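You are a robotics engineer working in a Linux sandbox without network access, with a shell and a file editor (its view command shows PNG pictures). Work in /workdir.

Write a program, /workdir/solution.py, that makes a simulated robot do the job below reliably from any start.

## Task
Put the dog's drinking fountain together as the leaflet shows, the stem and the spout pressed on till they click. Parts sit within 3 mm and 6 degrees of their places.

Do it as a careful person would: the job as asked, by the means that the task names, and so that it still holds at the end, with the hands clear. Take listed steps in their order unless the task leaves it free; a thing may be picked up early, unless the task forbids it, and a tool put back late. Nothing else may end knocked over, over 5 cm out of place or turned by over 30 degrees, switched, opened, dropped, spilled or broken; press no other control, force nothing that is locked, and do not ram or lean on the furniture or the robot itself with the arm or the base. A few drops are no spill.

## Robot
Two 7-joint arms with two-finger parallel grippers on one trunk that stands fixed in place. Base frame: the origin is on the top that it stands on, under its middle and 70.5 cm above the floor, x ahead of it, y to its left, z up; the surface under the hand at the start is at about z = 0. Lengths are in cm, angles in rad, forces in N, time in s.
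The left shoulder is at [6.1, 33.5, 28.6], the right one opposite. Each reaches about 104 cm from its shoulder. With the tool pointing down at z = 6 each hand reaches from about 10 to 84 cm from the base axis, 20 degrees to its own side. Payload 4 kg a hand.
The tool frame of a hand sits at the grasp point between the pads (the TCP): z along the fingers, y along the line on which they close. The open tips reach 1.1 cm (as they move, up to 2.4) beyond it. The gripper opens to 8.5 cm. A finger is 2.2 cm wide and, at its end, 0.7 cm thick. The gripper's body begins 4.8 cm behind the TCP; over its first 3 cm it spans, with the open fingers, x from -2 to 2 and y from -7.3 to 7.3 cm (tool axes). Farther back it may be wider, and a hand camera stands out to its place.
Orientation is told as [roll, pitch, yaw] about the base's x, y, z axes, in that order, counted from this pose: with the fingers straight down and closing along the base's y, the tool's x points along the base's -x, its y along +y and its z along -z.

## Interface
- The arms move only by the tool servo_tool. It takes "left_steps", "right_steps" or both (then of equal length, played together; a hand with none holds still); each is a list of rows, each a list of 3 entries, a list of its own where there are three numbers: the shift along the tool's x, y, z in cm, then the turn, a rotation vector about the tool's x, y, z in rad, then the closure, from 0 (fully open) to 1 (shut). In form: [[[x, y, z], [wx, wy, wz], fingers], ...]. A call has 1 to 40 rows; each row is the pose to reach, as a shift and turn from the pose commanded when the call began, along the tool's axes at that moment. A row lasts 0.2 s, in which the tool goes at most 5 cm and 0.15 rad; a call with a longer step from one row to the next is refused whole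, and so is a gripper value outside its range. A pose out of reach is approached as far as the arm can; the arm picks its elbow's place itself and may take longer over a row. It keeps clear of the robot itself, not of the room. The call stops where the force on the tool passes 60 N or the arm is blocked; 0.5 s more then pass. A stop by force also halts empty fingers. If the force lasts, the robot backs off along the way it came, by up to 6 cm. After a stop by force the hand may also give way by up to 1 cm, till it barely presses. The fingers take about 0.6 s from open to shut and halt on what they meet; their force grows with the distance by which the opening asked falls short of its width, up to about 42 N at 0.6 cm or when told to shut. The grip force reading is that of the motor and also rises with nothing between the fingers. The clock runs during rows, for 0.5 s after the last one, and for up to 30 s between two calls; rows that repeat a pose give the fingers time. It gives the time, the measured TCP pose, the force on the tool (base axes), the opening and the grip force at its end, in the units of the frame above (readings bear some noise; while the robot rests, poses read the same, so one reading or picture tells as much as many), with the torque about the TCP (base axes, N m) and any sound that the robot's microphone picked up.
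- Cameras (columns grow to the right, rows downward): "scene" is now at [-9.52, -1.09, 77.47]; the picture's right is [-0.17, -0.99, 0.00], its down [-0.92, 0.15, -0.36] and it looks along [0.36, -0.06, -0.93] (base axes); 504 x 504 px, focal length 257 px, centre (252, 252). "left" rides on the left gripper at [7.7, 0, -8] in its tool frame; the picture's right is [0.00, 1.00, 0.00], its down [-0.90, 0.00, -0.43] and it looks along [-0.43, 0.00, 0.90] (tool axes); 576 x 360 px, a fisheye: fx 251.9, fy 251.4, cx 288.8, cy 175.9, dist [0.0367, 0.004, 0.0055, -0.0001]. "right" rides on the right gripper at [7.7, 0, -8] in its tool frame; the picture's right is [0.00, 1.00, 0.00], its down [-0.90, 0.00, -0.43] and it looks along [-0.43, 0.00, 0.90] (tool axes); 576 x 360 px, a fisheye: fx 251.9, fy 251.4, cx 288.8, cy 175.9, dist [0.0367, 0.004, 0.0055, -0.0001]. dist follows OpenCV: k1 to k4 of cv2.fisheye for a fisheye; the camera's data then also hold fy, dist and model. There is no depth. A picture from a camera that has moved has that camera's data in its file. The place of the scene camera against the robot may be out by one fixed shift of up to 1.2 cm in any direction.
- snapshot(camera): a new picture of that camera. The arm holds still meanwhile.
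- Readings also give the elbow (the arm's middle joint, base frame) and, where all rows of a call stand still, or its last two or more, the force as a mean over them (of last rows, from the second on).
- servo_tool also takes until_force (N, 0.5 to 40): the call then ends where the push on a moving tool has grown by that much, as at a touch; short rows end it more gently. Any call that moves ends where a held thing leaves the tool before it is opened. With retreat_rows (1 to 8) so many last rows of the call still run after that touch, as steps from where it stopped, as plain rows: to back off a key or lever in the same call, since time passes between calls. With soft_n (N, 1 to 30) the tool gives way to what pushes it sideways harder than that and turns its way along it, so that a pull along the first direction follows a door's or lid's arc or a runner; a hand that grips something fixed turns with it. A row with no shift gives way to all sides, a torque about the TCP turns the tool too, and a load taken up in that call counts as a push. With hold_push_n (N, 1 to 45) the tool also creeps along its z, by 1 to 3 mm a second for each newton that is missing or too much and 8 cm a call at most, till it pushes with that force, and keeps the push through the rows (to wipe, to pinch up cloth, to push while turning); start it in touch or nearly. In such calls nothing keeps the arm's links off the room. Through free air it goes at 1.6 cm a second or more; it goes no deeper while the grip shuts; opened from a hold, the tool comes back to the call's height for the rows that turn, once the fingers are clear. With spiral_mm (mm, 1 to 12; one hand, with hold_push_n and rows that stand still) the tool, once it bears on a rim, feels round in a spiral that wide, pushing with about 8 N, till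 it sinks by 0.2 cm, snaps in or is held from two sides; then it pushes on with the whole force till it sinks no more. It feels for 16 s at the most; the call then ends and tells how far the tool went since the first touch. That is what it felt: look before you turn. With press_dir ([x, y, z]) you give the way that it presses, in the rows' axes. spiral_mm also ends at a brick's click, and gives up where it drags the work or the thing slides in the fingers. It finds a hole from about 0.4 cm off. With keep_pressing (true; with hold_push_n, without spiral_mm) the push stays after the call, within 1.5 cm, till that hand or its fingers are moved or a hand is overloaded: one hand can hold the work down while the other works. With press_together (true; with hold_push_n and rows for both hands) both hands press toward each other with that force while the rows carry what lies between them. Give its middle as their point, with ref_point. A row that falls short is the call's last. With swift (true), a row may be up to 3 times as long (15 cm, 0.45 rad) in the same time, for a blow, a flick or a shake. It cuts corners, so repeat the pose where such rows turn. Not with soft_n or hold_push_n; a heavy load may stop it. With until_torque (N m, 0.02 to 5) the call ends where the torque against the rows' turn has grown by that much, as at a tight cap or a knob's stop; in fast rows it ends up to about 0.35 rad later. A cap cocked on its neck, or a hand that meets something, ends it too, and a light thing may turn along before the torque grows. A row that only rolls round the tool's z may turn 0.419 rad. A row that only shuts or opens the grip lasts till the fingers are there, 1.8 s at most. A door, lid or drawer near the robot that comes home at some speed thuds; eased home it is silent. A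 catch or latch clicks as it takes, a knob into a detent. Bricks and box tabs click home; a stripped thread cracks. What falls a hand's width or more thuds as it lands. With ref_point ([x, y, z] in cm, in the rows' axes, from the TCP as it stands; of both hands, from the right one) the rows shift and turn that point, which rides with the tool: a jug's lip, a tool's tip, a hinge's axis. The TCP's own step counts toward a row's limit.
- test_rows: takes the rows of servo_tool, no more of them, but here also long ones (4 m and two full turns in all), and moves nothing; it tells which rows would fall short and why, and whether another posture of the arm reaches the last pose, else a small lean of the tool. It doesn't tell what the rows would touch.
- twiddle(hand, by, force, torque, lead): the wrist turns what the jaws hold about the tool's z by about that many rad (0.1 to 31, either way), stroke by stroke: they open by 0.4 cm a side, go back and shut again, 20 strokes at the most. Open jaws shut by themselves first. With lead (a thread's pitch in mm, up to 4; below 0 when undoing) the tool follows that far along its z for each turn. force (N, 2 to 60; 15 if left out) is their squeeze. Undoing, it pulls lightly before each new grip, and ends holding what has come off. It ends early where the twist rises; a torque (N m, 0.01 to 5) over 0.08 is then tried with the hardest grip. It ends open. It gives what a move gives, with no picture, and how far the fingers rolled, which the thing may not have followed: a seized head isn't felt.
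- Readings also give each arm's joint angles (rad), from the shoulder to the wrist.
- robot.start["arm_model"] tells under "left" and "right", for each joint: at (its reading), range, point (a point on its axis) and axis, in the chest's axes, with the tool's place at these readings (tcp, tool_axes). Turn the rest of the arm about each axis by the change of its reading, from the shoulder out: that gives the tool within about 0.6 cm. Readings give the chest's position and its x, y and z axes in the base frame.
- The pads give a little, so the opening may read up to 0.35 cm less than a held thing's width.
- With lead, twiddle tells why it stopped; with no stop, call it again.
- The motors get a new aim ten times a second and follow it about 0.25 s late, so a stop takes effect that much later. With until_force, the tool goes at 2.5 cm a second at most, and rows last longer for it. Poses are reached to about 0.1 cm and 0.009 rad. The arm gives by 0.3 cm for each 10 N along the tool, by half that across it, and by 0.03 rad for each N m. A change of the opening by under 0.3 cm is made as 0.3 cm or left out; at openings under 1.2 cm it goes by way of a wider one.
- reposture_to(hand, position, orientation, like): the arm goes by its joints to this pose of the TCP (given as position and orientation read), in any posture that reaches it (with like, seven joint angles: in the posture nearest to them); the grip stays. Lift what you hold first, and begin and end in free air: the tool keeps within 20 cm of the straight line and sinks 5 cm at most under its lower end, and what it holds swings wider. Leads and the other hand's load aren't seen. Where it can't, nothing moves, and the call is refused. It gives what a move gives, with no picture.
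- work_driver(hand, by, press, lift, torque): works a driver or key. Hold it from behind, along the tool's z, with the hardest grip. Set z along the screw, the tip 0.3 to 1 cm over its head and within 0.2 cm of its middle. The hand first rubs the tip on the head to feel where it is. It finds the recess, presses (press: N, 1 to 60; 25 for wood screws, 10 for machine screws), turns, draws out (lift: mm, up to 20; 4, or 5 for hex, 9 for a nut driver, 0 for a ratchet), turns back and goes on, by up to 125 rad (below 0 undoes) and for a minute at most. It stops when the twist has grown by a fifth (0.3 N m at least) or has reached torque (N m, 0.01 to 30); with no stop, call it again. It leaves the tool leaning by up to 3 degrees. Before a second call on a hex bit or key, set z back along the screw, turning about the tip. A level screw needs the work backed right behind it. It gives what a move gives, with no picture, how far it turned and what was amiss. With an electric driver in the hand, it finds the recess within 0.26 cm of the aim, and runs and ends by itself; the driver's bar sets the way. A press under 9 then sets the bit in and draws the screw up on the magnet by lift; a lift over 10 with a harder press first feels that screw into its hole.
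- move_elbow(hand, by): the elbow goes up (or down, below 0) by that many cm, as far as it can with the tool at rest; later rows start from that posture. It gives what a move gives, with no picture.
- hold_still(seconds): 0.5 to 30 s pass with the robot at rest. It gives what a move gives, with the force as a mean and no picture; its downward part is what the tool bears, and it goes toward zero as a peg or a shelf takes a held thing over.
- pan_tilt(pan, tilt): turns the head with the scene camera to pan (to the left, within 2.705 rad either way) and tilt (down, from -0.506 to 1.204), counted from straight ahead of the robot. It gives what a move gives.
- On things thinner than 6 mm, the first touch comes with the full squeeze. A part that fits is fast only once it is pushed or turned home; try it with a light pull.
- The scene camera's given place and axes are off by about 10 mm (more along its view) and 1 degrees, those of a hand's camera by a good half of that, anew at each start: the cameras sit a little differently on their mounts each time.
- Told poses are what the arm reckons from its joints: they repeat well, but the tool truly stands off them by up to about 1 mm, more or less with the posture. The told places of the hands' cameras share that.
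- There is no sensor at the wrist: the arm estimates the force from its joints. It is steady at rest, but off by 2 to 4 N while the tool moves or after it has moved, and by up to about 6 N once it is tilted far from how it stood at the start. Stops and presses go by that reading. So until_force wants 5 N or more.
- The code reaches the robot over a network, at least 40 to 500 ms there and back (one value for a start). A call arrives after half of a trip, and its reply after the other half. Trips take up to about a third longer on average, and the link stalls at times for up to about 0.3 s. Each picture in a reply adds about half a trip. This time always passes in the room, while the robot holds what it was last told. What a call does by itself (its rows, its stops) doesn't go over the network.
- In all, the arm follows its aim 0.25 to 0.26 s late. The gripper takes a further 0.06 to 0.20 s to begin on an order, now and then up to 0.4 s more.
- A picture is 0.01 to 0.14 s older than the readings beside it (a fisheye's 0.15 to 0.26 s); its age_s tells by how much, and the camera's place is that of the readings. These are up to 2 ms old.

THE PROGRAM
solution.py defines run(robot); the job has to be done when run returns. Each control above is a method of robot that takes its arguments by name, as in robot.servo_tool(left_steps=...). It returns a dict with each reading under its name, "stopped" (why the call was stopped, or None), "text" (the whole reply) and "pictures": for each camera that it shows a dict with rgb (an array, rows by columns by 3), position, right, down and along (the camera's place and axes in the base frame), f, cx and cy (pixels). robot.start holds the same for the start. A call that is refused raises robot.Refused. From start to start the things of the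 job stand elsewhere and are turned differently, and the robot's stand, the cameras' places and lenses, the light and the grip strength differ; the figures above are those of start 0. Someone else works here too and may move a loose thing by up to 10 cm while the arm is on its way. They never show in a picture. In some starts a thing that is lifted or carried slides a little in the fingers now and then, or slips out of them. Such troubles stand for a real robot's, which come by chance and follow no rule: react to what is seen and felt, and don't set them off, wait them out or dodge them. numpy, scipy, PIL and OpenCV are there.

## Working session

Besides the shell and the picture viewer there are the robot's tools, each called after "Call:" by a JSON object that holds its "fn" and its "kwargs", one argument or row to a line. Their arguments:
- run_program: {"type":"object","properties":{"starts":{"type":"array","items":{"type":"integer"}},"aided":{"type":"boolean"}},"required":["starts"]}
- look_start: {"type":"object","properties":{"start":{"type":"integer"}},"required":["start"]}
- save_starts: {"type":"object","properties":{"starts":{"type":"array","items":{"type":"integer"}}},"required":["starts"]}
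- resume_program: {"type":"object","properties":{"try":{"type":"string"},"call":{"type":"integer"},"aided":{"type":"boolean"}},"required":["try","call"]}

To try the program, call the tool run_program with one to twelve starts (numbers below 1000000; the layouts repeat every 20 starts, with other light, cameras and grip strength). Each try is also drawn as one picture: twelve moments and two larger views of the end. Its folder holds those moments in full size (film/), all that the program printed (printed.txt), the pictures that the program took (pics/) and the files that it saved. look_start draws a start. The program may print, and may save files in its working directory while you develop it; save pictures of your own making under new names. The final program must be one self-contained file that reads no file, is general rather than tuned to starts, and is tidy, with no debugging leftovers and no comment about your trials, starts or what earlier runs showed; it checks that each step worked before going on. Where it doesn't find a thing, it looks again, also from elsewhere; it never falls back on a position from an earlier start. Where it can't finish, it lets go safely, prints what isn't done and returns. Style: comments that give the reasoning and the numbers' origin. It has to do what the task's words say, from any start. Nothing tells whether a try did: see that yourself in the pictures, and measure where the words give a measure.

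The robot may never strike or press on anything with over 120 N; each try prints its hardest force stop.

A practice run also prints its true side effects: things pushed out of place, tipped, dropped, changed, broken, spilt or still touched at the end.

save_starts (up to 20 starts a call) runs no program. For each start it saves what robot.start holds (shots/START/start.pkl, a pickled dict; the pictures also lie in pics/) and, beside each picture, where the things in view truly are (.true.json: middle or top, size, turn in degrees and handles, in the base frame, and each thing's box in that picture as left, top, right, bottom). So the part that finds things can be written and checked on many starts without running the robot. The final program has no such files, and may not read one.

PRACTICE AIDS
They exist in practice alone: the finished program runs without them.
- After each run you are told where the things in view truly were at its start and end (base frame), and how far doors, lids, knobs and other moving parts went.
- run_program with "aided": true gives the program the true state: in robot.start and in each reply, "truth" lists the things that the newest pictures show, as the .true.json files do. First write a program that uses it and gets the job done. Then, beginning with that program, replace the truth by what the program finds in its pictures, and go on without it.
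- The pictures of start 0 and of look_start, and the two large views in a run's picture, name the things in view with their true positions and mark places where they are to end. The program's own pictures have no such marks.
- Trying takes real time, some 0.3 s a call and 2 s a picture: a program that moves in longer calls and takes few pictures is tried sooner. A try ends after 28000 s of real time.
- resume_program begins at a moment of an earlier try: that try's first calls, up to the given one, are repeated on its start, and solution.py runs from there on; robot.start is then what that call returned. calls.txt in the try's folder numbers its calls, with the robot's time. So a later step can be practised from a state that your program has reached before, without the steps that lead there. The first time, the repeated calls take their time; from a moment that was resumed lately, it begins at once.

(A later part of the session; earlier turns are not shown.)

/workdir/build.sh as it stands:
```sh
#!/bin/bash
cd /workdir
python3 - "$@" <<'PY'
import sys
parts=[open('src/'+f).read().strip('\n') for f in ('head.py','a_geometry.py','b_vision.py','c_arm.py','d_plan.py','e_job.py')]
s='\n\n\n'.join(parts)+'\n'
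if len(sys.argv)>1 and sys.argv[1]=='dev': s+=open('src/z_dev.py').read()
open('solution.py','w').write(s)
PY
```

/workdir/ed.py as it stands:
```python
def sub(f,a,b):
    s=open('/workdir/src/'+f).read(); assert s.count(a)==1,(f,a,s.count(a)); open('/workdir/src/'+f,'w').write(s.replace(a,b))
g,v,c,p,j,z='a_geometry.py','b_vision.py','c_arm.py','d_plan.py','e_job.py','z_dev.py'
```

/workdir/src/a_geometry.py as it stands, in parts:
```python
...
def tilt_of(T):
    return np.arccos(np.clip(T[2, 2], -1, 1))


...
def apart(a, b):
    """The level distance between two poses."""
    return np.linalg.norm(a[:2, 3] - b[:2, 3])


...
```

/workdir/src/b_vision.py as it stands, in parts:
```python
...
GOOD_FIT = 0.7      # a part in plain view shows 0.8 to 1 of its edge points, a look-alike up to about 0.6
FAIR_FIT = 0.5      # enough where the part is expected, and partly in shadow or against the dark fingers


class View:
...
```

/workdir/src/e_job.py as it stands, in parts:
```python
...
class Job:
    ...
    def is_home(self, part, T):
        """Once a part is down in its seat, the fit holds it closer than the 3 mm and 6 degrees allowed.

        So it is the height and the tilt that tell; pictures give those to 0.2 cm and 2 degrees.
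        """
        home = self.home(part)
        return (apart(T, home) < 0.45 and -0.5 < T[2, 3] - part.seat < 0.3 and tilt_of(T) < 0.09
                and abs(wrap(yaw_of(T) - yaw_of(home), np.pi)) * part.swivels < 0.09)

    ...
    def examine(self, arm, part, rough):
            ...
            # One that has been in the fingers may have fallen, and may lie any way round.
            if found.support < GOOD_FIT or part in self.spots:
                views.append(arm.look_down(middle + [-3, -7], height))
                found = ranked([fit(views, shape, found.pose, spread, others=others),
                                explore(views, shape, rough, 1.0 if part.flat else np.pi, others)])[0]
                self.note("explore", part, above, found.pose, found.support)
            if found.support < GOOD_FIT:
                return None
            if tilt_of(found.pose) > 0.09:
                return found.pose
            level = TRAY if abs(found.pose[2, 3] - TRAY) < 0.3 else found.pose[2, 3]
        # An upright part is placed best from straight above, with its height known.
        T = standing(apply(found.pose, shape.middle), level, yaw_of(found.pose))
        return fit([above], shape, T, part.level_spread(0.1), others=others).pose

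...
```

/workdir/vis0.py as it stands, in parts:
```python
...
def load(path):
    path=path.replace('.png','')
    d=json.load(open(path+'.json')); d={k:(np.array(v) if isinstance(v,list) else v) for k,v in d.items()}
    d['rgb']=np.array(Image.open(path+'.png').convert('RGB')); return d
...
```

```bash
cd /workdir && sed -n 290,560p src/e_job.py; cat src/z_dev.py
```

```text
        points, onward, options = outsides(self.around(part) + [(part.shape, T)]), {}, []
        for tool, cost in grips(part, T):
            cost += sum((tool[:3, 1] @ bad[:3, 1]) ** 4 + 0.5 * (tool[:3, 2] @ bad[:3, 2]) ** 20 for bad in tried)
            options += [(cost + arm.effort(tool) + (arm is not finder), arm, tool) for arm in self.sighted]
        best = None, np.inf
        for cost, arm, tool in sorted(options, key=lambda option: option[0]):
            if cost < best[1] and (cost := cost + crowding(tool, part.width + ROOM, points)) < best[1]:
                held = np.linalg.inv(tool) @ T
                kind = arm, *np.round(held[:3, 2], 2)
                if kind not in onward:
                    onward[kind] = self.seating(arm, part, held)[1]
                    if onward[kind] == np.inf and cost + 3 < best[1]:
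                        onward[kind] = 3 + self.setting_down(arm, part, held)[1]
                best = min(best, ((arm, tool), cost + onward[kind]), key=second)
        if best[0] is None:
            raise Trouble(f"the fingers can't get at the {part.name}")
        self.note("plan", part, *best)
        return best[0]

    def confirm(self, arm, part, T, within):
        """The part's pose in a new picture; someone may have moved it meanwhile."""
        view = arm.look()
        found = fit([view], part.shape, T, part.level_spread(0.5), 0.8, self.around(part))
        self.note("confirm", part, view, found.pose, found.support)
        if found.support < FAIR_FIT or apart(found.pose, T) > within:
            raise Trouble(f"the {part.name} isn't where it was seen")
        return found.pose

    def take(self, finder, part, T, tried):
        """Grip the part, which then is the load."""
        self.seen[part] = T
        arm, tool = self.plan_grip(finder, part, T, tried)
        tried.append(tool)
        self.use(arm).set_opening(part.width + ROOM, now=False)
        arm.travel(raised(tool, max(4.5, part.shape.span(T)[1] + 3.5 - tool[2, 3])), arm.tool[2, 3], within=0.15)
        now = self.confirm(arm, part, T, 0.6)
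        # From here a slanting view confuses height with distance, but it is exact along the jaws' line.
        tool = shifted(tool, tool[:3, 1] * (tool[:3, 1] @ (now - T)[:3, 3]))
        if arm.feel_to(tool, 8):
            raise Trouble(f"something is in the way of the fingers at the {part.name}")
        now = self.confirm(arm, part, now, 0.4)
        # The foam is held by a squeeze of 0.35 cm; all else by the full grip.
        arm.set_opening(part.width - 0.35 if part.soft else 0)
        if abs(arm.opening - part.width) > 0.45:
            arm.set_opening(part.width + ROOM)
            raise Trouble(f"the fingers aren't round the {part.name}")
        held = np.linalg.inv(arm.tool) @ now
        held[1, 3] = 0   # the jaws centre what they hold
        self.spots.setdefault(part, standing(apply(self.seen.pop(part), part.shape.middle), TRAY, yaw_of(T)))
        self.load = arm, part, held

    def check_grip(self, view):
        """Update the load's pose in the tool frame from a picture: it may have slid down, or out."""
        arm, part, held = self.load
        flattened = np.diag([1, arm.opening / part.width if part.soft else 1, 1, 1])
        squeeze = view.tool @ flattened @ np.linalg.inv(view.tool)

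        def support(T):
            return judge([view], part.shape, squeeze @ T).support

        # Slides are rare and go straight down, so a long one needs a clearly better fit.
        slid = max(np.arange(-1.2, 0.7, 0.1), key=lambda by: support(raised(view.tool @ held, by)) - 0.15 * abs(by))
        start = raised(view.tool @ held, slid)

        def at(x):
            return nudged(shifted(start, view.tool[:3, :3] @ x[:3]), [0, 0, x[3], 0, 0, x[4]])

        def sightings(x):
            return [(view, part.shape, squeeze @ at(x), ()),
                    (view, view.strips, shifted(view.tool, view.tool[:3, 1] * x[1]), ())]

        x = adjust(sightings, [0.02, 0.1, 0.02, 0.05, 0.02 * part.swivels])
        shows = support(at(x)) > FAIR_FIT
        self.note("grip", part, view, at(x), support(at(x)))
        # The jaws close up when a hard part goes; with the foam they stay as they are.
        if arm.opening < 0.5 or part.soft and not shows:
            self.load = None
            raise Trouble(f"the {part.name} has left the fingers")
        if arm.opening < part.width - 0.6:
            raise Trouble(f"the {part.name} has slid off the pads")
        if shows:
            self.load = arm, part, np.linalg.inv(view.tool) @ at(x)

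    # ---- putting a part in

    def tool_for(self, T):
        """The tool's pose that has the load at T."""
        return T @ np.linalg.inv(self.load[2])

    def carry(self, T):
        """Lift the load over everything and bring it across, to above T."""
        arm, part, held = self.load
        height = self.skyline(part) + 2
        arm.go(raised(arm.tool, max(0, height - part.shape.span(arm.tool @ held)[0])), step=2.5, within=1.0)
        arm.go(raised(self.tool_for(T), height - part.shape.span(T)[0]))

    def let_go(self):
        """Open and rise. Returns where the part was left."""
        (arm, part, held), self.load = self.load, None
        T = arm.tool @ held
        arm.set_opening(part.width + ROOM)
        arm.rise(3)
        return T

    def set_down(self):
        """Set the load down on a vacant spot, or failing that where it is. Returns where it was left."""
        arm, part, held = self.load
        T, _ = self.setting_down(arm, part, held)
        self.note("setdown", part, arm, T, held)
        if T is not None:
            with suppress(Trouble):
                self.carry(T)
                arm.go(raised(self.tool_for(T), 3))
        arm.feel_to(raised(arm.tool, TRAY - 0.1 - part.shape.span(arm.tool @ held)[0]), 6)
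        return self.let_go()

    def measure_mates(self, view, in_hand):
        """Refine the places of what the next part goes onto, from a picture that has them in plain view."""
        for mate, T in self.placed.items():
            if mate.shape in (STEM, HOLDER):
                others = [in_hand] + [thing for thing in self.built() if thing[0] is not mate.shape]
                found = fit([view], mate.shape, self.basin @ T, mate.level_spread(0.15), others=others)
                self.note("mate", mate, view, found.pose, found.support)
                if found.support > FAIR_FIT:
                    self.placed[mate] = np.linalg.inv(self.basin) @ found.pose

    def line_up(self, T):
        """Bring the load to just over its mate, turned as in T. Returns the pose to lower it to, or None."""
        arm, part, _ = self.load
        axes = self.tool_for(T)[:3, :3]
        # From a little ahead the camera looks straight down on the mate, past the part in the hand.
        self.carry(shifted(T, axes[:, 1] * 5 * part.swivels - axes[:, 0] * [1, 1, 0] * (9.5 if part.shape is DISH else 5)))
        view = arm.look()
        self.check_grip(view)
        in_hand = part.shape, view.tool @ self.load[2]
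        if self.follow_basin(arm, view, in_hand):
            return None
        self.measure_mates(view, in_hand)
        T = pose(self.home(part)[:3, 3] + UP * part.drop, T[:3, :3])
        arm.travel(self.tool_for(raised(T, part.entry + 0.8 - T[2, 3])), arm.tool[2, 3], within=0.15)
        self.check_grip(arm.look())
        arm.go(self.tool_for(raised(T, part.entry + 0.5 - T[2, 3])), within=0.08)
        return T

    def put(self):
        """Lower the load into its place by feel. Returns where it was left."""
        arm, part, _ = self.load

        def short():
            return (arm.tool @ self.load[2])[2, 3] - goal[2, 3]

        for _ in range(3):
            goal, _ = self.seating(*self.load)
            if goal is None:
                return self.set_down()
            if (goal := self.line_up(goal)) is None:
                continue
            arm.snapped = False
            arm.feel_to(raised(arm.tool, -short() - 0.6 * (not part.soft)), 6)
            self.note("down", part, arm, self.load[2], short())
            if abs(short()) > 0.3 or arm.opening < part.width - 0.6:
                self.check_grip(arm.look())
            if short() > 0.35 and not part.soft:
                arm.press(10, spiral_mm=4)
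                self.note("down", part, arm, self.load[2], short())
            if abs(short()) < 0.35:
                if part.clicks:
                    self.click(arm, part)
                return self.let_go()
            print(f"the {part.name} stops {short():.1f} cm above its place; lining it up again")
        raise Trouble(f"the {part.name} doesn't go in")

    def click(self, arm, part):
        """Press harder and harder, up to the 45 N that a push fit may need, until the snap is heard."""
        for force in (15, 25, 35, 45):
            if not arm.snapped:
                arm.press(force)
                self.note("pressed", part, arm, force)
        arm.press(3, seconds=1.0)
        if arm.snapped:
            self.clicked.add(part)

    def press_on(self, arm, part, T):
        """Press a part that sits on its mate, but hasn't clicked, with the shut fingertips on its top."""
        print(f"the {part.name} hasn't clicked; pressing on its top")
        tool = pose(apply(T, 2 * part.shape.middle) + UP * tip_reach(0), FINGERS_DOWN)
        arm.set_opening(0, now=False)
        arm.travel(raised(tool, 1), CRUISE + 1, within=0.1)
        arm.snapped = False
        if arm.feel_to(raised(tool, -1), 6):
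            self.click(arm, part)
        arm.rise(3)

    # ---- the whole

    def recover(self):
        """Set down what is held, and get the hands up and away from the parts."""
        if self.load:
            self.set_down()
        for arm in self.arms:
            if arm.tool[2, 3] < 14:
                arm.rise(14 - arm.tool[2, 3])

    def install(self, part):
        """Move the part, and look at what came of it, until it is seen to sit in its place."""
        arm, left_at, tried = None, None, []
        for _ in range(12):
            try:
                T = None if left_at is None else self.examine(arm, part, left_at)
                left_at = None
                if T is None:
                    arm, T = self.find(part)
                if part not in self.clicked and not self.is_home(part, T):
                    self.take(arm, part, T, tried)
                    arm = self.load[0]
                    left_at = self.put()
                    if apart(left_at, self.home(part)) < 1:
                        left_at = self.home(part)
                elif part.clicks and part not in self.clicked:
                    self.press_on(arm, part, T)
                    left_at = T
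                else:
                    self.seen.pop(part, None)
                    self.placed[part] = np.linalg.inv(self.basin) @ T
                    return
            except (Trouble, self.robot.Refused) as trouble:
                print(trouble)
                left_at = None
                self.recover()
        raise Failure(f"the {part.name} isn't in its place")

    def assemble(self):
        for arm in self.arms:
            arm.unwind()
        for arm in self.arms:
            if self.prepare(arm):
                self.sighted.append(arm)
                if arm.side == "right":
                    # Known from the start, the filters can't be mistaken for a pump that gets lost.
                    self.take_stock(arm.look_down(RIGHT_TRAY, 24))
        if not self.sighted:
            raise Failure("the basin isn't found")
        for part in PARTS:
            self.install(part)


def run(robot):
    job = Job(robot)
    try:
        job.assemble()
    except (Failure, Trouble, robot.Refused) as failure:
        print(f"{failure}; not done: {', '.join(part.name for part in PARTS if part not in job.placed)}")
    with suppress(robot.Refused):
        job.recover()
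        for arm in job.arms:
            arm.park()


# ======== dev wrapper
import pickle as _pk, traceback as _tb, time as _time
np.set_printoptions(precision=2,suppress=True,linewidth=200)
_TN={'pump':'fountain pump','foam sleeve':'foam sleeve','stem':'riser stem','filter holder':'filter holder','first filter':'carbon filter','second filter':'carbon filter','dish':'drinking dish','spout':'fountain spout'}
class _Rec:
    def __init__(s,r):
        s.r=r; s.start=r.start; s.Refused=r.Refused; s.log=[('start',{},r.start)]; s.truth=[]; s.t=0; s.low=99
    def __getattr__(s,n):
        f=getattr(s.r,n)
        def g(**kw):
            rep=f(**kw); s.log.append((n,kw,rep)); s.t=rep.get('time',s.t)
            if n=='snapshot': s.truth=rep.get('truth') or []
            for h in ('left','right'):
                if h+'_elbow' in rep: s.low=min(s.low,rep[h+'_elbow'][2])
            if n=='reposture_to': print('   repost',s.t,kw['hand'],rep[kw['hand']+'_joint angles'],rep[kw['hand']+'_elbow'])
            ex=[l[:170] for l in rep['text'].split('\n') if not l.startswith(('left_','right_','time','chest','head','taken')) and 'joints allow' not in l and 'as much as was asked' not in l]
            if ex and n!='test_rows': print('   #%d t=%s'%(len(s.log)-1,s.t),ex)
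            return rep
        return g
def _err(rec,part,T):
    c=apply(T,UP*2*part.shape.middle[2]/2); L=[t for t in rec.truth if t['name']==_TN[part.name]]
    if not L: return ''
    t=min(L,key=lambda t:np.linalg.norm(c-t['centre']))
    return 'err %s tilt %.0f/%s'%(c-t['centre'],np.degrees(tilt_of(T)),t.get('tilt'))+(' yaw %.1f'%wrap(np.degrees(yaw_of(T))-t['yaw'],180) if part.shape is HOLDER and 'yaw' in t else '')
def _note(self,kind,part,*a):
    rec=self.robot; n='  .%d %s %s'%(len(rec.log)-1,kind,part.name if part else '')
    if kind=='calib':
        arm,views,b=a; d=np.linalg.inv(TOLD_MOUNT)@views[0].mount
        print(n,arm.side,d[:3,3],(Rotation.from_matrix(d[:3,:3]).as_rotvec()*1000).round(),None if b is None else b[:3,3],[t['centre'] for t in rec.truth if t['name']=='fountain basin'])
    elif kind=='basin':
        view,T,s=a; L=[t for t in rec.truth if t['name']=='fountain basin']
        print(n,'%.2f'%s,T[:3,3],*(('err',T[:2,3]-L[0]['centre'][:2],'yaw %.1f'%wrap(np.degrees(yaw_of(T))-L[0]['yaw'],180)) if L else ()))
    elif kind=='down':
        arm,held,short=a; print(n,'short %.2f'%short,'F',arm.force,'at',(arm.tool@held)[:3,3],'yaw %.2f lean %.2f'%(hand_yaw(arm.tool),hand_lean(arm.tool)))
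    elif kind=='plan':
        (arm,tool),cost=a; print(n,arm.side,'yaw %.2f lean %.2f cost %.2f'%(hand_yaw(tool),hand_lean(tool),cost),tool[:3,3])
    elif kind=='pressed': print(n,a[1])
    elif kind=='setdown':
        arm,T,held=a; print(n,arm.side,None if T is None else ('yaw %.2f lean %.2f tilt %.2f'%(hand_yaw(T@np.linalg.inv(held)),hand_lean(T@np.linalg.inv(held)),tilt_of(T)),T[:3,3]))
    else:
        view,T,s=a
        if T is None: print(n,None); return
        print(n,'%.2f'%s,(np.linalg.inv(view.tool)@T if 'grip' in kind else T)[:3,3],_err(rec,part,T))
Job.note=_note
_run=run
def run(robot):
    import sys,contextlib,io
    rec=_Rec(robot); t0=_time.process_time(); buf=io.StringIO()
    with contextlib.redirect_stdout(sys.stdout if 'REPLAY' in globals() else buf):
        try: _run(rec)
        except Exception: _tb.print_exc(file=sys.stdout)
        print('lowest elbow',rec.low,'cpu %.0f'%(_time.process_time()-t0),'t',rec.t)
    if 'REPLAY' in globals(): return
    _pk.dump(rec.log,open('log.pkl','wb')); open('dev.txt','w').write(buf.getvalue())
    print('\n'.join([l[:160] for l in buf.getvalue().split('\n') if l and not l.startswith(' ')][-12:]))
```

```bash
cd /workdir && python3 - <<'E'
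from ed import *
sub(j,'''        So it is the height and the tilt that tell; pictures give those to 0.2 cm and 2 degrees.
        """
        home = self.home(part)
        return (apart(T, home) < 0.45 and -0.5 < T[2, 3] - part.seat < 0.3 and tilt_of(T) < 0.09
''','''        So it is mainly the height that tells; pictures give it to 0.2 cm.
        """
        home = self.home(part)
        return (apart(T, home) < 0.45 and -0.5 < T[2, 3] - part.seat < 0.3 and tilt_of(T) < UPRIGHT
''')
sub(j,"            if tilt_of(found.pose) > 0.09:\n","            if tilt_of(found.pose) > UPRIGHT:\n")
sub(v,"FAIR_FIT = 0.5      # enough where the part is expected, and partly in shadow or against the dark fingers\n","FAIR_FIT = 0.5      # enough where the part is expected, and partly in shadow or against the dark fingers\nUPRIGHT = 0.13      # the fitted tilt of a small part that stands level stays under this many rad\n")
E
./build.sh dev && python3 -c "import solution"; cat rp.py | head -60
```

```text
"""replay: python3 rp.py RUN [call numbers whose notes/fits are drawn...]; uses the run's own solution.py unless NEW=1"""
import sys,glob,os
from dev import *
import dev
G=dev.__dict__
class Done(BaseException): pass
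class Fake:
    class Refused(Exception): pass
    def __init__(s,log): s.log=log; s.i=0; s.start=log[0][2]
    def __getattr__(s,n):
        def f(**kw):
            s.i+=1
            if s.i>=len(s.log) or s.log[s.i][0]!=n or s.i>STOP: print('diverged/ended at',s.i,n); raise Done
            return s.log[s.i][2]
        return f
run_dir=glob.glob('runs/'+sys.argv[1]+'*')[0]; want=[int(a) for a in sys.argv[2:]]; STOP=max(want) if want else 1e9
fake=Fake(pickle.load(open(run_dir+'/log.pkl','rb')))
G['REPLAY']=1; exec(open('src/z_dev.py' if os.environ.get('NEW') else run_dir+'/solution.py').read(),G)
ims=[]; note0=G['Job'].note
def note(self,kind,part,*a):
    note0(self,kind,part,*a)
    if fake.i in want and part is not None and kind not in('down','calib') and a[1] is not None: ims.append(overlay(a[0],[(part.shape,a[1],())],z=4,crop=380))
G['Job'].note=note
try: G['run'](fake)
except Done: pass
if ims: sheet(ims[:12],min(4,len(ims)))
```

Call:
{"fn": "run_program", "kwargs": {
  "starts": [0,3,4,5,10],
  "aided": true
}}

```text
start 0: the program ran to its end; ended at 392 s after 234 calls; force stops 0; side effects: none; picture: runs/022_start0/film.png
truly, at the start (base frame, cm): fountain basin middle [28.1, -7.3, 3.5], turned -78.0 degrees; fountain pump middle [23.7, 22.6, 2.7], turned -80.0 degrees; foam sleeve middle [22.1, 32.0, 1.6], turned -80.0 degrees; filter holder middle [32.3, 30.2, 1.9], turned -80.0 degrees; drinking dish middle [29.1, -44.3, 1.7], turned -97.0 degrees; carbon filter middle [26.3, -29.4, 1.5], turned -97.0 degrees; carbon filter middle [35.3, -30.5, 1.5], turned -97.0 degrees; riser stem middle [25.1, 14.7, 4.7], turned -80.0 degrees; fountain spout middle [35.0, 16.0, 2.0], turned -80.0 degrees; fountain leaflet middle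 [54.0, 18.0, 13.3], turned -90.0 degrees; pump tray middle [28.3, 25.4, 1.2], turned -80.0 degrees; filter tray middle [29.7, -39.4, 0.6], turned -97.0 degrees; coffee dripper middle [50.7, -67.8, 15.9], turned 170.0 degrees; coffee pad middle [40.0, -62.5, 1.8], turned 0.0 degrees; coffee pad middle [40.0, -62.5, 0.6], turned 0.0 degrees
truly, at the end (base frame, cm): fountain basin middle [28.1, -7.3, 3.5], turned -78.0 degrees; foam sleeve middle [28.2, -7.3, 2.8], turned -95.0 degrees; filter holder middle [28.2, -7.3, 6.7], turned -78.0 degrees; drinking dish middle [28.2, -7.4, 9.5], turned -52.0 degrees; carbon filter middle [29.2, -11.4, 6.7], turned -153.0 degrees; riser stem middle [28.2, -7.3, 8.5], turned -95.0 degrees; fountain spout middle [28.2, -7.3, 12.9], turned -80.0 degrees; coffee dripper middle [50.7, -67.8, 15.9], turned 170.0 degrees; coffee mill crank middle [29.0, -78.7, 19.8], turned to 0.0 degrees (shut 0.0, open 360.0); filter tray middle [29.7, -39.4, 0.6], turned -97.0 degrees; coffee pad middle [40.0, -62.5, 1.8], turned 0.0 degrees; coffee pad middle [40.0, -62.5, 0.6], turned 0.0 degrees; coffee mill middle [29.0, -72.0, 8.3], turned -90.0 degrees; coffee mill drawer middle [26.8, -72.0, 3.2], slid to 0.0 (shut 0.0, open 7.5); coffee carafe middle [50.4, -67.7, 5.8], turned 170.0 degrees; pump tray middle [28.3, 25.4, 1.2], turned -80.0 degrees
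truly, parts that move: coffee mill drawer slides from 0 (shut) to 75 (open) mm: 0 at the start, 0 to 0 on the way, 0 at the end; coffee mill crank turns from 0 (shut) to 360 (open) degrees: 0 at the start, 0 to 0 on the way, 0 at the end
lowest elbow 48.0 cpu 34 t 392.1

start 3: the program ran to its end; ended at 360 s after 128 calls; force stops 0; side effects: none; picture: runs/022_start3/film.png
truly, at the start (base frame, cm): fountain basin middle [24.5, -7.4, 3.5], turned -90.0 degrees; fountain pump middle [20.4, 27.9, 2.7], turned -90.0 degrees; foam sleeve middle [20.4, 37.4, 1.6], turned -90.0 degrees; filter holder middle [30.2, 33.9, 1.9], turned -90.0 degrees; drinking dish middle [25.2, -39.6, 1.7], turned -92.0 degrees; carbon filter middle [21.1, -25.0, 1.5], turned -92.0 degrees; carbon filter middle [30.1, -25.2, 1.5], turned -92.0 degrees; riser stem middle [20.3, 19.9, 4.7], turned -90.0 degrees; fountain spout middle [30.3, 19.4, 2.0], turned -90.0 degrees; fountain leaflet middle [48.4, 24.2, 13.3], turned -89.0 degrees; filter tray middle [25.3, -34.6, 0.6], turned -92.0 degrees; pump tray middle [25.4, 29.9, 1.2], turned -90.0 degrees; coffee dripper middle [45.7, -62.8, 15.9], turned 170.0 degrees
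truly, at the end (base frame, cm): fountain basin middle [24.5, -7.4, 3.5], turned -90.0 degrees; fountain pump middle [24.5, -7.4, 3.1], turned -105.0 degrees; foam sleeve middle [18.5, 30.9, 1.6], turned -91.0 degrees; filter holder middle [30.2, 33.9, 1.9], turned -90.0 degrees; drinking dish middle [25.2, -39.6, 1.7], turned -92.0 degrees; carbon filter middle [21.1, -25.0, 1.5], turned -92.0 degrees; carbon filter middle [30.1, -25.2, 1.5], turned -92.0 degrees; riser stem middle [20.3, 19.9, 4.7], turned -90.0 degrees; fountain spout middle [30.3, 19.4, 2.0], turned -90.0 degrees; coffee dripper middle [45.7, -62.8, 15.9], turned 170.0 degrees; coffee mill crank middle [24.0, -73.7, 19.8], turned to 0.0 degrees (shut 0.0, open 360.0); coffee pad middle [35.0, -57.5, 1.8], turned 0.0 degrees; coffee pad middle [35.0, -57.5, 0.6], turned 0.0 degrees; coffee mill middle [24.0, -67.0, 8.3], turned -90.0 degrees; coffee carafe middle [45.4, -62.7, 5.8], turned 170.0 degrees; coffee mill drawer middle [21.8, -67.0, 3.2], slid to 0.0 (shut 0.0, open 7.5)
truly, parts that move: coffee mill drawer slides from 0 (shut) to 75 (open) mm: 0 at the start, 0 to 0 on the way, 0 at the end; coffee mill crank turns from 0 (shut) to 360 (open) degrees: 0 at the start, 0 to 0 on the way, 0 at the end
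something is in the way of the fingers at the foam sleeve
the foam sleeve isn't found; not done: foam sleeve, stem, filter holder, first filter, second filter, dish, spout
lowest elbow 48.21 cpu 181 t 359.9

start 4: the program ran to its end; ended at 420 s after 230 calls; force stops 0; side effects: none; picture: runs/022_start4/film.png
truly, at the start (base frame, cm): fountain basin middle [24.1, -2.6, 3.5], turned -95.0 degrees; fountain pump middle [19.0, 26.0, 2.7], turned -86.0 degrees; foam sleeve middle [18.4, 35.5, 1.6], turned -86.0 degrees; filter holder middle [28.4, 32.7, 1.9], turned -86.0 degrees; drinking dish middle [24.4, -39.9, 1.7], turned -94.0 degrees; carbon filter middle [20.9, -25.2, 1.5], turned -94.0 degrees; carbon filter middle [29.9, -25.8, 1.5], turned -94.0 degrees; riser stem middle [19.5, 18.1, 4.7], turned -86.0 degrees; fountain spout middle [29.5, 18.2, 2.0], turned -86.0 degrees; fountain leaflet middle [49.0, 23.0, 13.3], turned -90.0 degrees; coffee dripper middle [45.7, -62.8, 15.9], turned 170.0 degrees; pump tray middle [23.9, 28.4, 1.2], turned -86.0 degrees; filter tray middle [24.8, -35.0, 0.6], turned -94.0 degrees
truly, at the end (base frame, cm): fountain basin middle [24.1, -2.6, 3.5], turned -95.0 degrees; foam sleeve middle [24.1, -2.6, 2.8], turned -98.0 degrees; filter holder middle [24.0, -2.6, 6.7], turned -95.0 degrees; drinking dish middle [24.1, -2.6, 9.5], turned -64.0 degrees; carbon filter middle [23.6, -6.8, 6.7], turned -166.0 degrees; riser stem middle [24.1, -2.6, 8.5], turned -71.0 degrees; fountain spout middle [24.1, -2.6, 12.9], turned -86.0 degrees; coffee dripper middle [45.7, -62.8, 15.9], turned 170.0 degrees; coffee mill crank middle [24.0, -73.7, 19.8], turned to 0.0 degrees (shut 0.0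, open 360.0); coffee pad middle [35.0, -57.5, 1.8], turned 0.0 degrees; coffee pad middle [35.0, -57.5, 0.6], turned 0.0 degrees; coffee mill middle [24.0, -67.0, 8.3], turned -90.0 degrees; coffee carafe middle [45.4, -62.7, 5.8], turned 170.0 degrees; coffee mill drawer middle [21.8, -67.0, 3.2], slid to 0.0 (shut 0.0, open 7.5); filter tray middle [24.8, -35.0, 0.6], turned -94.0 degrees; pump tray middle [23.9, 28.4, 1.2], turned -86.0 degrees
truly, parts that move: coffee mill crank turns from 0 (shut) to 360 (open) degrees: 0 at the start, 0 to 0 on the way, 0 at the end; coffee mill drawer slides from 0 (shut) to 75 (open) mm: 0 at the start, 0 to 0 on the way, 0 at the end
lowest elbow 51.6 cpu 35 t 419.9

start 5: the program ran to its end; ended at 401 s after 230 calls; force stops 0; side effects: none; picture: runs/022_start5/film.png
truly, at the start (base frame, cm): fountain basin middle [30.8, -5.1, 3.5], turned -91.0 degrees; fountain pump middle [26.0, 23.0, 2.7], turned -91.0 degrees; foam sleeve middle [26.1, 32.5, 1.6], turned -91.0 degrees; filter holder middle [35.9, 28.8, 1.9], turned -91.0 degrees; drinking dish middle [29.4, -46.1, 1.7], turned -84.0 degrees; carbon filter middle [23.5, -32.1, 1.5], turned -84.0 degrees; carbon filter middle [32.5, -31.3, 1.5], turned -84.0 degrees; riser stem middle [25.8, 15.0, 4.7], turned -91.0 degrees; fountain spout middle [35.8, 14.3, 2.0], turned -91.0 degrees; fountain leaflet middle [54.0, 18.0, 13.3], turned -90.0 degrees; filter tray middle [28.9, -41.1, 0.6], turned -84.0 degrees; coffee dripper middle [50.7, -67.8, 15.9], turned 170.0 degrees; pump tray middle [31.0, 24.9, 1.2], turned -91.0 degrees
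truly, at the end (base frame, cm): fountain basin middle [30.8, -5.1, 3.5], turned -91.0 degrees; fountain pump middle [30.8, -5.1, 3.1], turned -96.0 degrees; foam sleeve middle [30.8, -5.1, 2.8], turned -123.0 degrees; filter holder middle [30.7, -5.0, 6.7], turned -91.0 degrees; drinking dish middle [30.8, -5.0, 9.5], turned -36.0 degrees; carbon filter middle [30.6, -9.4, 6.7], turned -141.0 degrees; carbon filter middle [30.7, -0.8, 6.7], turned -155.0 degrees; riser stem middle [30.8, -5.1, 8.5], turned -102.0 degrees; fountain spout middle [30.8, -5.1, 12.9], turned -96.0 degrees; coffee dripper middle [50.7, -67.8, 15.9], turned 170.0 degrees; filter tray middle [28.9, -41.1, 0.6], turned -84.0 degrees; coffee mill crank middle [29.0, -78.7, 19.8], turned to 0.0 degrees (shut 0.0, open 360.0); coffee pad middle [40.0, -62.5, 1.8], turned 0.0 degrees; coffee pad middle [40.0, -62.5, 0.6], turned 0.0 degrees; coffee mill middle [29.0, -72.0, 8.3], turned -90.0 degrees; coffee mill drawer middle [26.8, -72.0, 3.2], slid to 0.0 (shut 0.0, open 7.5)
truly, parts that move: coffee mill drawer slides from 0 (shut) to 75 (open) mm: 0 at the start, 0 to 0 on the way, 0 at the end; coffee mill crank turns from 0 (shut) to 360 (open) degrees: 0 at the start, 0 to 0 on the way, 0 at the end
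lowest elbow 44.0 cpu 35 t 401.3

start 10: the program ran to its end; ended at 418 s after 231 calls; force stops 0; side effects: none; picture: runs/022_start10/film.png
truly, at the start (base frame, cm): fountain basin middle [28.8, -13.8, 3.5], turned -70.0 degrees; fountain pump middle [26.6, 16.6, 2.7], turned -90.0 degrees; foam sleeve middle [26.5, 26.1, 1.6], turned -90.0 degrees; filter holder middle [36.3, 22.7, 1.9], turned -90.0 degrees; drinking dish middle [29.4, -52.1, 1.7], turned -89.0 degrees; carbon filter middle [24.7, -37.7, 1.5], turned -89.0 degrees; carbon filter middle [33.7, -37.5, 1.5], turned -89.0 degrees; riser stem middle [26.6, 8.6, 4.7], turned -90.0 degrees; fountain spout middle [36.6, 8.2, 2.0], turned -90.0 degrees; coffee dripper middle [50.7, -72.8, 15.9], turned 170.0 degrees; fountain leaflet middle [54.0, 13.0, 13.3], turned -90.0 degrees; filter tray middle [29.3, -47.1, 0.6], turned -89.0 degrees; coffee pad middle [40.0, -67.5, 1.8], turned 0.0 degrees; coffee carafe middle [50.4, -72.7, 5.8], turned 170.0 degrees; coffee pad middle [40.0, -67.5, 0.6], turned 0.0 degrees; coffee mill crank middle [29.0, -83.7, 19.8], turned to 0.0 degrees (shut 0.0, open 360.0)
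truly, at the end (base frame, cm): fountain basin middle [28.8, -13.8, 3.5], turned -70.0 degrees; foam sleeve middle [28.8, -13.8, 2.8], turned -89.0 degrees; filter holder middle [28.9, -13.9, 6.7], turned -70.0 degrees; drinking dish middle [28.8, -14.0, 9.5], turned 1.0 degrees; carbon filter middle [30.3, -17.9, 6.7], turned -116.0 degrees; riser stem middle [28.8, -13.9, 8.5], turned -76.0 degrees; fountain spout middle [28.8, -13.9, 12.9], turned -90.0 degrees; filter tray middle [29.3, -47.1, 0.6], turned -89.0 degrees; coffee pad middle [40.0, -67.5, 1.8], turned 0.0 degrees; coffee dripper middle [50.7, -72.8, 15.9], turned 170.0 degrees; coffee pad middle [40.0, -67.5, 0.6], turned 0.0 degrees; coffee mill crank middle [29.0, -83.7, 19.8], turned to 0.0 degrees (shut 0.0, open 360.0); coffee mill middle [29.0, -77.0, 8.3], turned -90.0 degrees; coffee mill drawer middle [26.8, -77.0, 3.2], slid to 0.0 (shut 0.0, open 7.5); coffee carafe middle [50.4, -72.7, 5.8], turned 170.0 degrees; pump tray middle [31.5, 18.7, 1.2], turned -90.0 degrees
truly, parts that move: coffee mill crank turns from 0 (shut) to 360 (open) degrees: 0 at the start, 0 to 0 on the way, 0 at the end; coffee mill drawer slides from 0 (shut) to 75 (open) mm: 0 at the start, 0 to 0 on the way, 0 at the end
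lowest elbow 49.78 cpu 33 t 417.5
```

```bash
cd /workdir && cut -c1-200 runs/022_start3/dev.txt | head -120; cat pic.py
```

```text
   repost 10.1 right [-1.241, 0.543, -1.817, 1.803, 0.529, 1.499, 2.18] [11.6, -53.49, 64.9]
   repost 15.5 left [-1.251, 0.546, -1.826, 1.805, 0.529, 1.497, 2.185] [11.39, 53.71, 64.79]
  .11 calib  right [-0.25 -0.05 -0.63] [12.  6.  6.] [24.45 -7.48  0.02] [[24.5, -7.4, 3.5]]
  .13 basin  0.94 [24.46 -7.51  0.  ] err [-0.04 -0.11] yaw 0.1
  .15 spot dish 0.96 [ 25.13 -39.72   0.4 ] err [-0.07 -0.12  0.  ] tilt 0/0
  .15 spot first filter 1.00 [ 21.05 -25.11   0.4 ] err [-0.05 -0.11  0.  ] tilt 0/0
  .15 spot second filter 0.99 [ 30.03 -25.37   0.4 ] err [-0.07 -0.17  0.  ] tilt 0/0
  .22 calib  left [0.74 0.08 0.25] [-4.  1. -7.] [24.6  -7.39  0.  ] [[24.5, -7.4, 3.5]]
  .24 basin  0.94 [24.63 -7.44  0.  ] err [ 0.13 -0.04] yaw 0.2
  .26 spot filter holder 0.94 [30.16 33.93  0.4 ] err [-0.04  0.03  0.  ] tilt 0/0 yaw 0.1
  .26 spot foam sleeve 0.98 [20.34 37.43  0.4 ] err [-0.06  0.03 -0.  ] tilt 0/0
  .26 spot stem 0.99 [20.41 19.93  0.4 ] err [ 0.11  0.03 -0.1 ] tilt 0/0
  .26 spot pump 0.99 [20.36 27.93  0.4 ] err [-0.04  0.03 -0.  ] tilt 0/0
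  .26 spot spout 1.00 [30.37 19.47  0.4 ] err [ 0.07  0.07 -0.05] tilt 0/0
  .30 close pump 0.93 [20.43 27.89  0.4 ] err [ 0.01  0.03 -0.  ] tilt 1/0
  .30 plan pump left yaw 0.26 lean 0.37 cost 1.26 [20.93 28.12  4.3 ]
  .32 confirm pump 0.83 [20.43 27.93  0.4 ] err [ 0.03  0.03 -0.  ] tilt 0/0
  .34 confirm pump 0.87 [20.42 27.94  0.4 ] err [ 0.02  0.04 -0.  ] tilt 0/0
  .38 grip pump 0.87 [-0.95  0.01  3.91] err [ 0.09  0.07 -0.05] tilt 1/0
  .38 basin  1.00 [24.58 -7.43 -0.  ] err [ 0.08 -0.03] yaw 0.2
  .40 grip pump 0.61 [-0.98 -0.01  3.95] err [ 0.12 -0.01 -0.14] tilt 1/0
  .42 down pump short -0.14 F [ 1.8 -0.3  0.7] at [24.55 -7.42  0.66] yaw -0.00 lean 0.38
  .48 basin  1.00 [24.6  -7.39 -0.02] err [0.1  0.01] yaw 0.2
  .48 close pump 0.89 [24.76 -7.16  0.83] err [0.14 0.08 0.02] tilt 5/0
  .50 spot filter holder 0.96 [30.19 33.96  0.4 ] err [-0.01  0.06  0.  ] tilt 0/0 yaw -0.1
  .50 spot foam sleeve 0.97 [20.35 37.46  0.4 ] err [-0.05  0.06 -0.  ] tilt 0/0
  .50 spot stem 0.98 [20.42 19.94  0.4 ] err [ 0.12  0.04 -0.1 ] tilt 0/0
  .50 spot spout 1.00 [30.38 19.48  0.4 ] err [ 0.08  0.08 -0.05] tilt 0/0
  .54 close foam sleeve 0.99 [20.41 37.47  0.38] err [-0.    0.07 -0.02] tilt 1/0
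  .54 plan foam sleeve left yaw 0.26 lean 0.37 cost 1.23 [20.8  37.57  3.12]
  .56 confirm foam sleeve 0.96 [20.3 37.   0.4] err [ 0.6  1.9 -0. ] tilt 0/0
something is in the way of the fingers at the foam sleeve
  .60 spot filter holder 0.95 [30.17 33.97  0.4 ] err [-0.03  0.07  0.  ] tilt 0/0 yaw 0.1
  .60 spot foam sleeve 0.96 [18.54 30.89  0.4 ] err [ 0.04 -0.01 -0.  ] tilt 0/0
  .60 spot stem 1.00 [20.42 19.97  0.4 ] err [ 0.12  0.07 -0.1 ] tilt 0/0
  .60 spot spout 1.00 [30.39 19.5   0.4 ] err [ 0.09  0.1  -0.05] tilt 0/0
   #61 t=115.4 ["left hand out of reach, approached as far as the arm can: row 6 (row 6: the arm would meet the robot's body; short by 1.5 cm and 0.017 rad)"]
   #62 t=116.2 ["left hand out of reach, approached as far as the arm can: row 1 (row 1: the arm would meet the robot's body; short by 2.8 cm and 0.0 rad)"]
   #63 t=116.9 ["left hand out of reach, approached as far as the arm can: row 1 (row 1: the arm would meet the robot's body; short by 2.8 cm and 0.0 rad)"]
  .65 spot filter holder 0.95 [30.2  33.95  0.4 ] err [-0.    0.05 -0.  ] tilt 0/0 yaw 0.2
  .65 spot stem 1.00 [20.45 19.95  0.4 ] err [ 0.15  0.05 -0.1 ] tilt 0/0
  .65 spot foam sleeve 0.95 [18.59 30.86  0.4 ] err [ 0.09 -0.04 -0.  ] tilt 0/0
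  .65 spot spout 1.00 [30.41 19.47  0.4 ] err [ 0.11  0.07 -0.05] tilt 0/0
   #66 t=121.0 ["left hand out of reach, approached as far as the arm can: row 6 (row 6: the arm would meet the robot's body; short by 1.5 cm and 0.017 rad)"]
   #67 t=121.8 ["left hand out of reach, approached as far as the arm can: row 1 (row 1: the arm would meet the robot's body; short by 2.7 cm and 0.017 rad)"]
   #68 t=122.5 ["left hand out of reach, approached as far as the arm can: row 1 (row 1: the arm would meet the robot's body; short by 2.8 cm and 0.017 rad)"]
  .71 spot first filter 0.98 [ 21.11 -25.     0.4 ] err [0.01 0.   0.  ] tilt 0/0
  .71 spot second filter 0.96 [ 30.08 -25.26   0.4 ] err [-0.02 -0.06  0.  ] tilt 0/0
  .71 spot foam sleeve 0.94 [18.38 30.92  0.4 ] err [-0.12  0.02 -0.  ] tilt 0/0
  .73 spot dish 0.96 [ 25.13 -39.73   0.4 ] err [-0.07 -0.13  0.  ] tilt 0/0
  .73 spot first filter 1.00 [ 21.04 -25.13   0.4 ] err [-0.06 -0.13  0.  ] tilt 0/0
  .73 spot second filter 1.00 [ 30.02 -25.38   0.4 ] err [-0.08 -0.18  0.  ] tilt 0/0
   #74 t=150.1 ["right hand out of reach, approached as far as the arm can: row 5 (row 5: the arm would meet the robot's body; short by 2.1 cm and 0.07 rad)"]
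   #75 t=150.9 ["right hand out of reach, approached as far as the arm can: row 1 (row 1: the arm would meet the robot's body; short by 2.8 cm and 0.087 rad)"]
   #76 t=151.6 ["right hand out of reach, approached as far as the arm can: row 1 (row 1: the arm would meet the robot's body; short by 2.8 cm and 0.087 rad)"]
  .79 spot filter holder 0.93 [30.09 33.93  0.4 ] err [-0.11  0.03 -0.  ] tilt 0/0 yaw 0.3
  .79 spot foam sleeve 1.00 [18.46 30.86  0.4 ] err [-0.04 -0.04 -0.  ] tilt 0/0
  .79 spot stem 0.99 [20.35 19.98  0.4 ] err [ 0.05  0.08 -0.1 ] tilt 0/0
  .79 spot spout 1.00 [30.3  19.49  0.4 ] err [ 0.    0.09 -0.05] tilt 0/0
  .83 close foam sleeve 0.18 [28.28 -1.19  3.33] err [ 10.37 -31.06   1.61] tilt 95/0
  .85 explore foam sleeve 0.27 [26.95  1.77  3.82] err [  8.15 -30.27   2.45] tilt 79/0
  .87 spot filter holder 0.92 [30.17 33.96  0.4 ] err [-0.03  0.06 -0.  ] tilt 0/0 yaw -0.0
  .87 spot spout 1.00 [30.4  19.47  0.4 ] err [ 0.1   0.07 -0.05] tilt 0/0
  .87 spot foam sleeve 1.00 [18.56 30.9   0.4 ] err [ 0.06 -0.   -0.  ] tilt 0/0
  .87 spot stem 0.97 [20.32 19.92  0.4 ] err [ 0.02  0.02 -0.1 ] tilt 0/0
  .89 spot filter holder 0.91 [30.11 34.01  0.4 ] err [-0.09  0.11 -0.  ] tilt 0/0 yaw -0.2
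  .89 spot foam sleeve 1.00 [18.52 30.96  0.4 ] err [ 0.02  0.06 -0.  ] tilt 0/0
  .93 close foam sleeve 0.37 [32.65 42.35  3.1 ] err [14.17 12.64  1.65] tilt 83/0
  .95 explore foam sleeve 0.32 [32.52 44.81  2.31] err [14.04 12.71  0.62] tilt 94/0
  .99 close foam sleeve 0.36 [17.53 42.44  2.92] err [-1.02 12.74  1.42] tilt 85/0
  .101 explore foam sleeve 0.36 [16.98 40.76  2.84] err [-2.72  9.85  1.37] tilt 84/0
  .103 spot filter holder 0.93 [30.26 33.95  0.4 ] err [ 0.06  0.05 -0.  ] tilt 0/0 yaw 0.2
  .107 close foam sleeve 0.34 [17.63 44.8   3.18] err [-0.82 12.7   1.48] tilt 95/0
  .109 explore foam sleeve 0.36 [17.17 41.19  2.88] err [-2.51 10.31  1.52] tilt 79/0
  .111 spot foam sleeve 1.00 [18.41 30.75  0.4 ] err [-0.09 -0.15 -0.  ] tilt 0/0
  .111 spot stem 0.89 [20.3  19.91  0.4 ] err [-0.    0.01 -0.1 ] tilt 0/0
   repost 296.8 left [-1.246, 0.552, -1.826, 1.805, 0.529, 1.501, 2.183] [11.6, 53.8, 64.68]
  .115 spot foam sleeve 0.96 [18.38 30.9   0.4 ] err [-0.12  0.   -0.  ] tilt 0/0
  .115 spot spout 0.89 [30.29 19.48  0.4 ] err [-0.01  0.08 -0.05] tilt 0/0
  .118 spot dish 0.88 [ 25.08 -39.62   0.4 ] err [-0.12 -0.02  0.  ] tilt 0/0
  .118 spot second filter 1.00 [ 30.06 -25.27   0.4 ] err [-0.04 -0.07  0.  ] tilt 0/0
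  .118 spot first filter 0.99 [ 21.1  -25.01   0.4 ] err [ 0.   -0.01  0.  ] tilt 0/0
   #119 t=323.3 ["right hand out of reach, approached as far as the arm can: row 9 (row 9: the arm would meet the robot's body; short by 0.8 cm and 0.0 rad)"]
   #120 t=324.0 ["right hand out of reach, approached as far as the arm can: row 1 (row 1: the arm would meet the robot's body; short by 2.5 cm and 0.0 rad)"]
   #121 t=324.8 ["right hand out of reach, approached as far as the arm can: row 1 (row 1: the arm would meet the robot's body; short by 2.6 cm and 0.0 rad)"]
  .123 spot dish 0.84 [ 25.24 -39.74   0.4 ] err [ 0.04 -0.14  0.  ] tilt 0/0
  .123 spot first filter 1.00 [ 21.13 -25.12   0.4 ] err [ 0.03 -0.12  0.  ] tilt 0/0
  .123 spot second filter 1.00 [ 30.11 -25.39   0.4 ] err [ 0.01 -0.19  0.  ] tilt 0/0
  .125 spot dish 0.90 [ 24.95 -39.81   0.4 ] err [-0.25 -0.21  0.  ] tilt 0/0
  .125 spot first filter 1.00 [ 20.92 -25.23   0.4 ] err [-0.18 -0.23  0.  ] tilt 0/0
  .127 spot dish 0.92 [ 25.14 -39.8    0.4 ] err [-0.06 -0.2   0.  ] tilt 0/0
the foam sleeve isn't found; not done: foam sleeve, stem, filter holder, first filter, second filter, dish, spout
lowest elbow 48.21 cpu 181 t 359.9
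"""pic.py RUN call... [scale cols]: pictures by call number"""
import sys,glob,pickle,os
from PIL import Image,ImageDraw
L=pickle.load(open(glob.glob('runs/'+sys.argv[1]+'*')[0]+'/log.pkl','rb')); sc=float(os.environ.get('S',0.9)); cols=int(os.environ.get('C',2)); ims=[]
for a in sys.argv[2:]:
    i=int(a)
    while L[i][0]!='snapshot': i+=1
    im=Image.fromarray(L[i][2]['pictures'][L[i][1]['camera']]['rgb'])
    if L[i][1]['camera']!='scene': im=im.rotate(180)
    im=im.resize((int(im.width*sc),int(im.height*sc)),Image.LANCZOS); ImageDraw.Draw(im).text((3,3),str(i),fill=(255,255,0)); ims.append(im)
w=max(i.width for i in ims);h=max(i.height for i in ims); W=Image.new('RGB',(w*cols,h*((len(ims)+cols-1)//cols)))
for k,i in enumerate(ims): W.paste(i,((k%cols)*w,(k//cols)*h))
W.save('v/a.png')
```

```bash
cd /workdir && python3 - <<'E'
import pickle,glob,numpy as np
np.set_printoptions(precision=2,suppress=True,linewidth=200)
L=pickle.load(open('runs/022_start3/log.pkl','rb'))
for i in (55,56,57,58,61,63,74,76,119,121):
    n,kw,r=L[i]; h='left' if i<70 else 'right'
    print(i,n,r['time'],r.get(h+'_position'),r.get(h+'_orientation'),r.get(h+'_elbow'),r.get(h+'_joint angles'),r.get(h+'_force'),r.get('stopped'))
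print(L[0][2].keys())
print(L[0][2]['text'][:1500])
E
grep -h "robot's body" runs/*/dev.txt | wc -l; grep -l "robot's body" runs/*/dev.txt; ls runs/022_start3/ runs/022_start3/film | head -30
```

```text
55 servo_tool 105.7 [20.78, 37.62, 7.7] [0.002, 0.374, 0.264] [19.69, 64.91, 52.3] [-1.136, 0.986, -1.363, 2.388, 0.866, 1.136, 1.965] [1.9, -0.6, -0.6] None
12
runs/022_start3/dev.txt
runs/022_start3/:
calls.txt
dev.txt
film
film.png
log.pkl
pics
printed.txt
solution.py

runs/022_start3/film:
00_0s.png
01_24s.png
02_37s.png
03_70s.png
04_89s.png
05_109s.png
06_122s.png
07_150s.png
08_207s.png
09_265s.png
10_310s.png
11_360s.pngTraceback (most recent call last):
  File "<stdin>", line 6, in <module>
KeyError: 'time'
```

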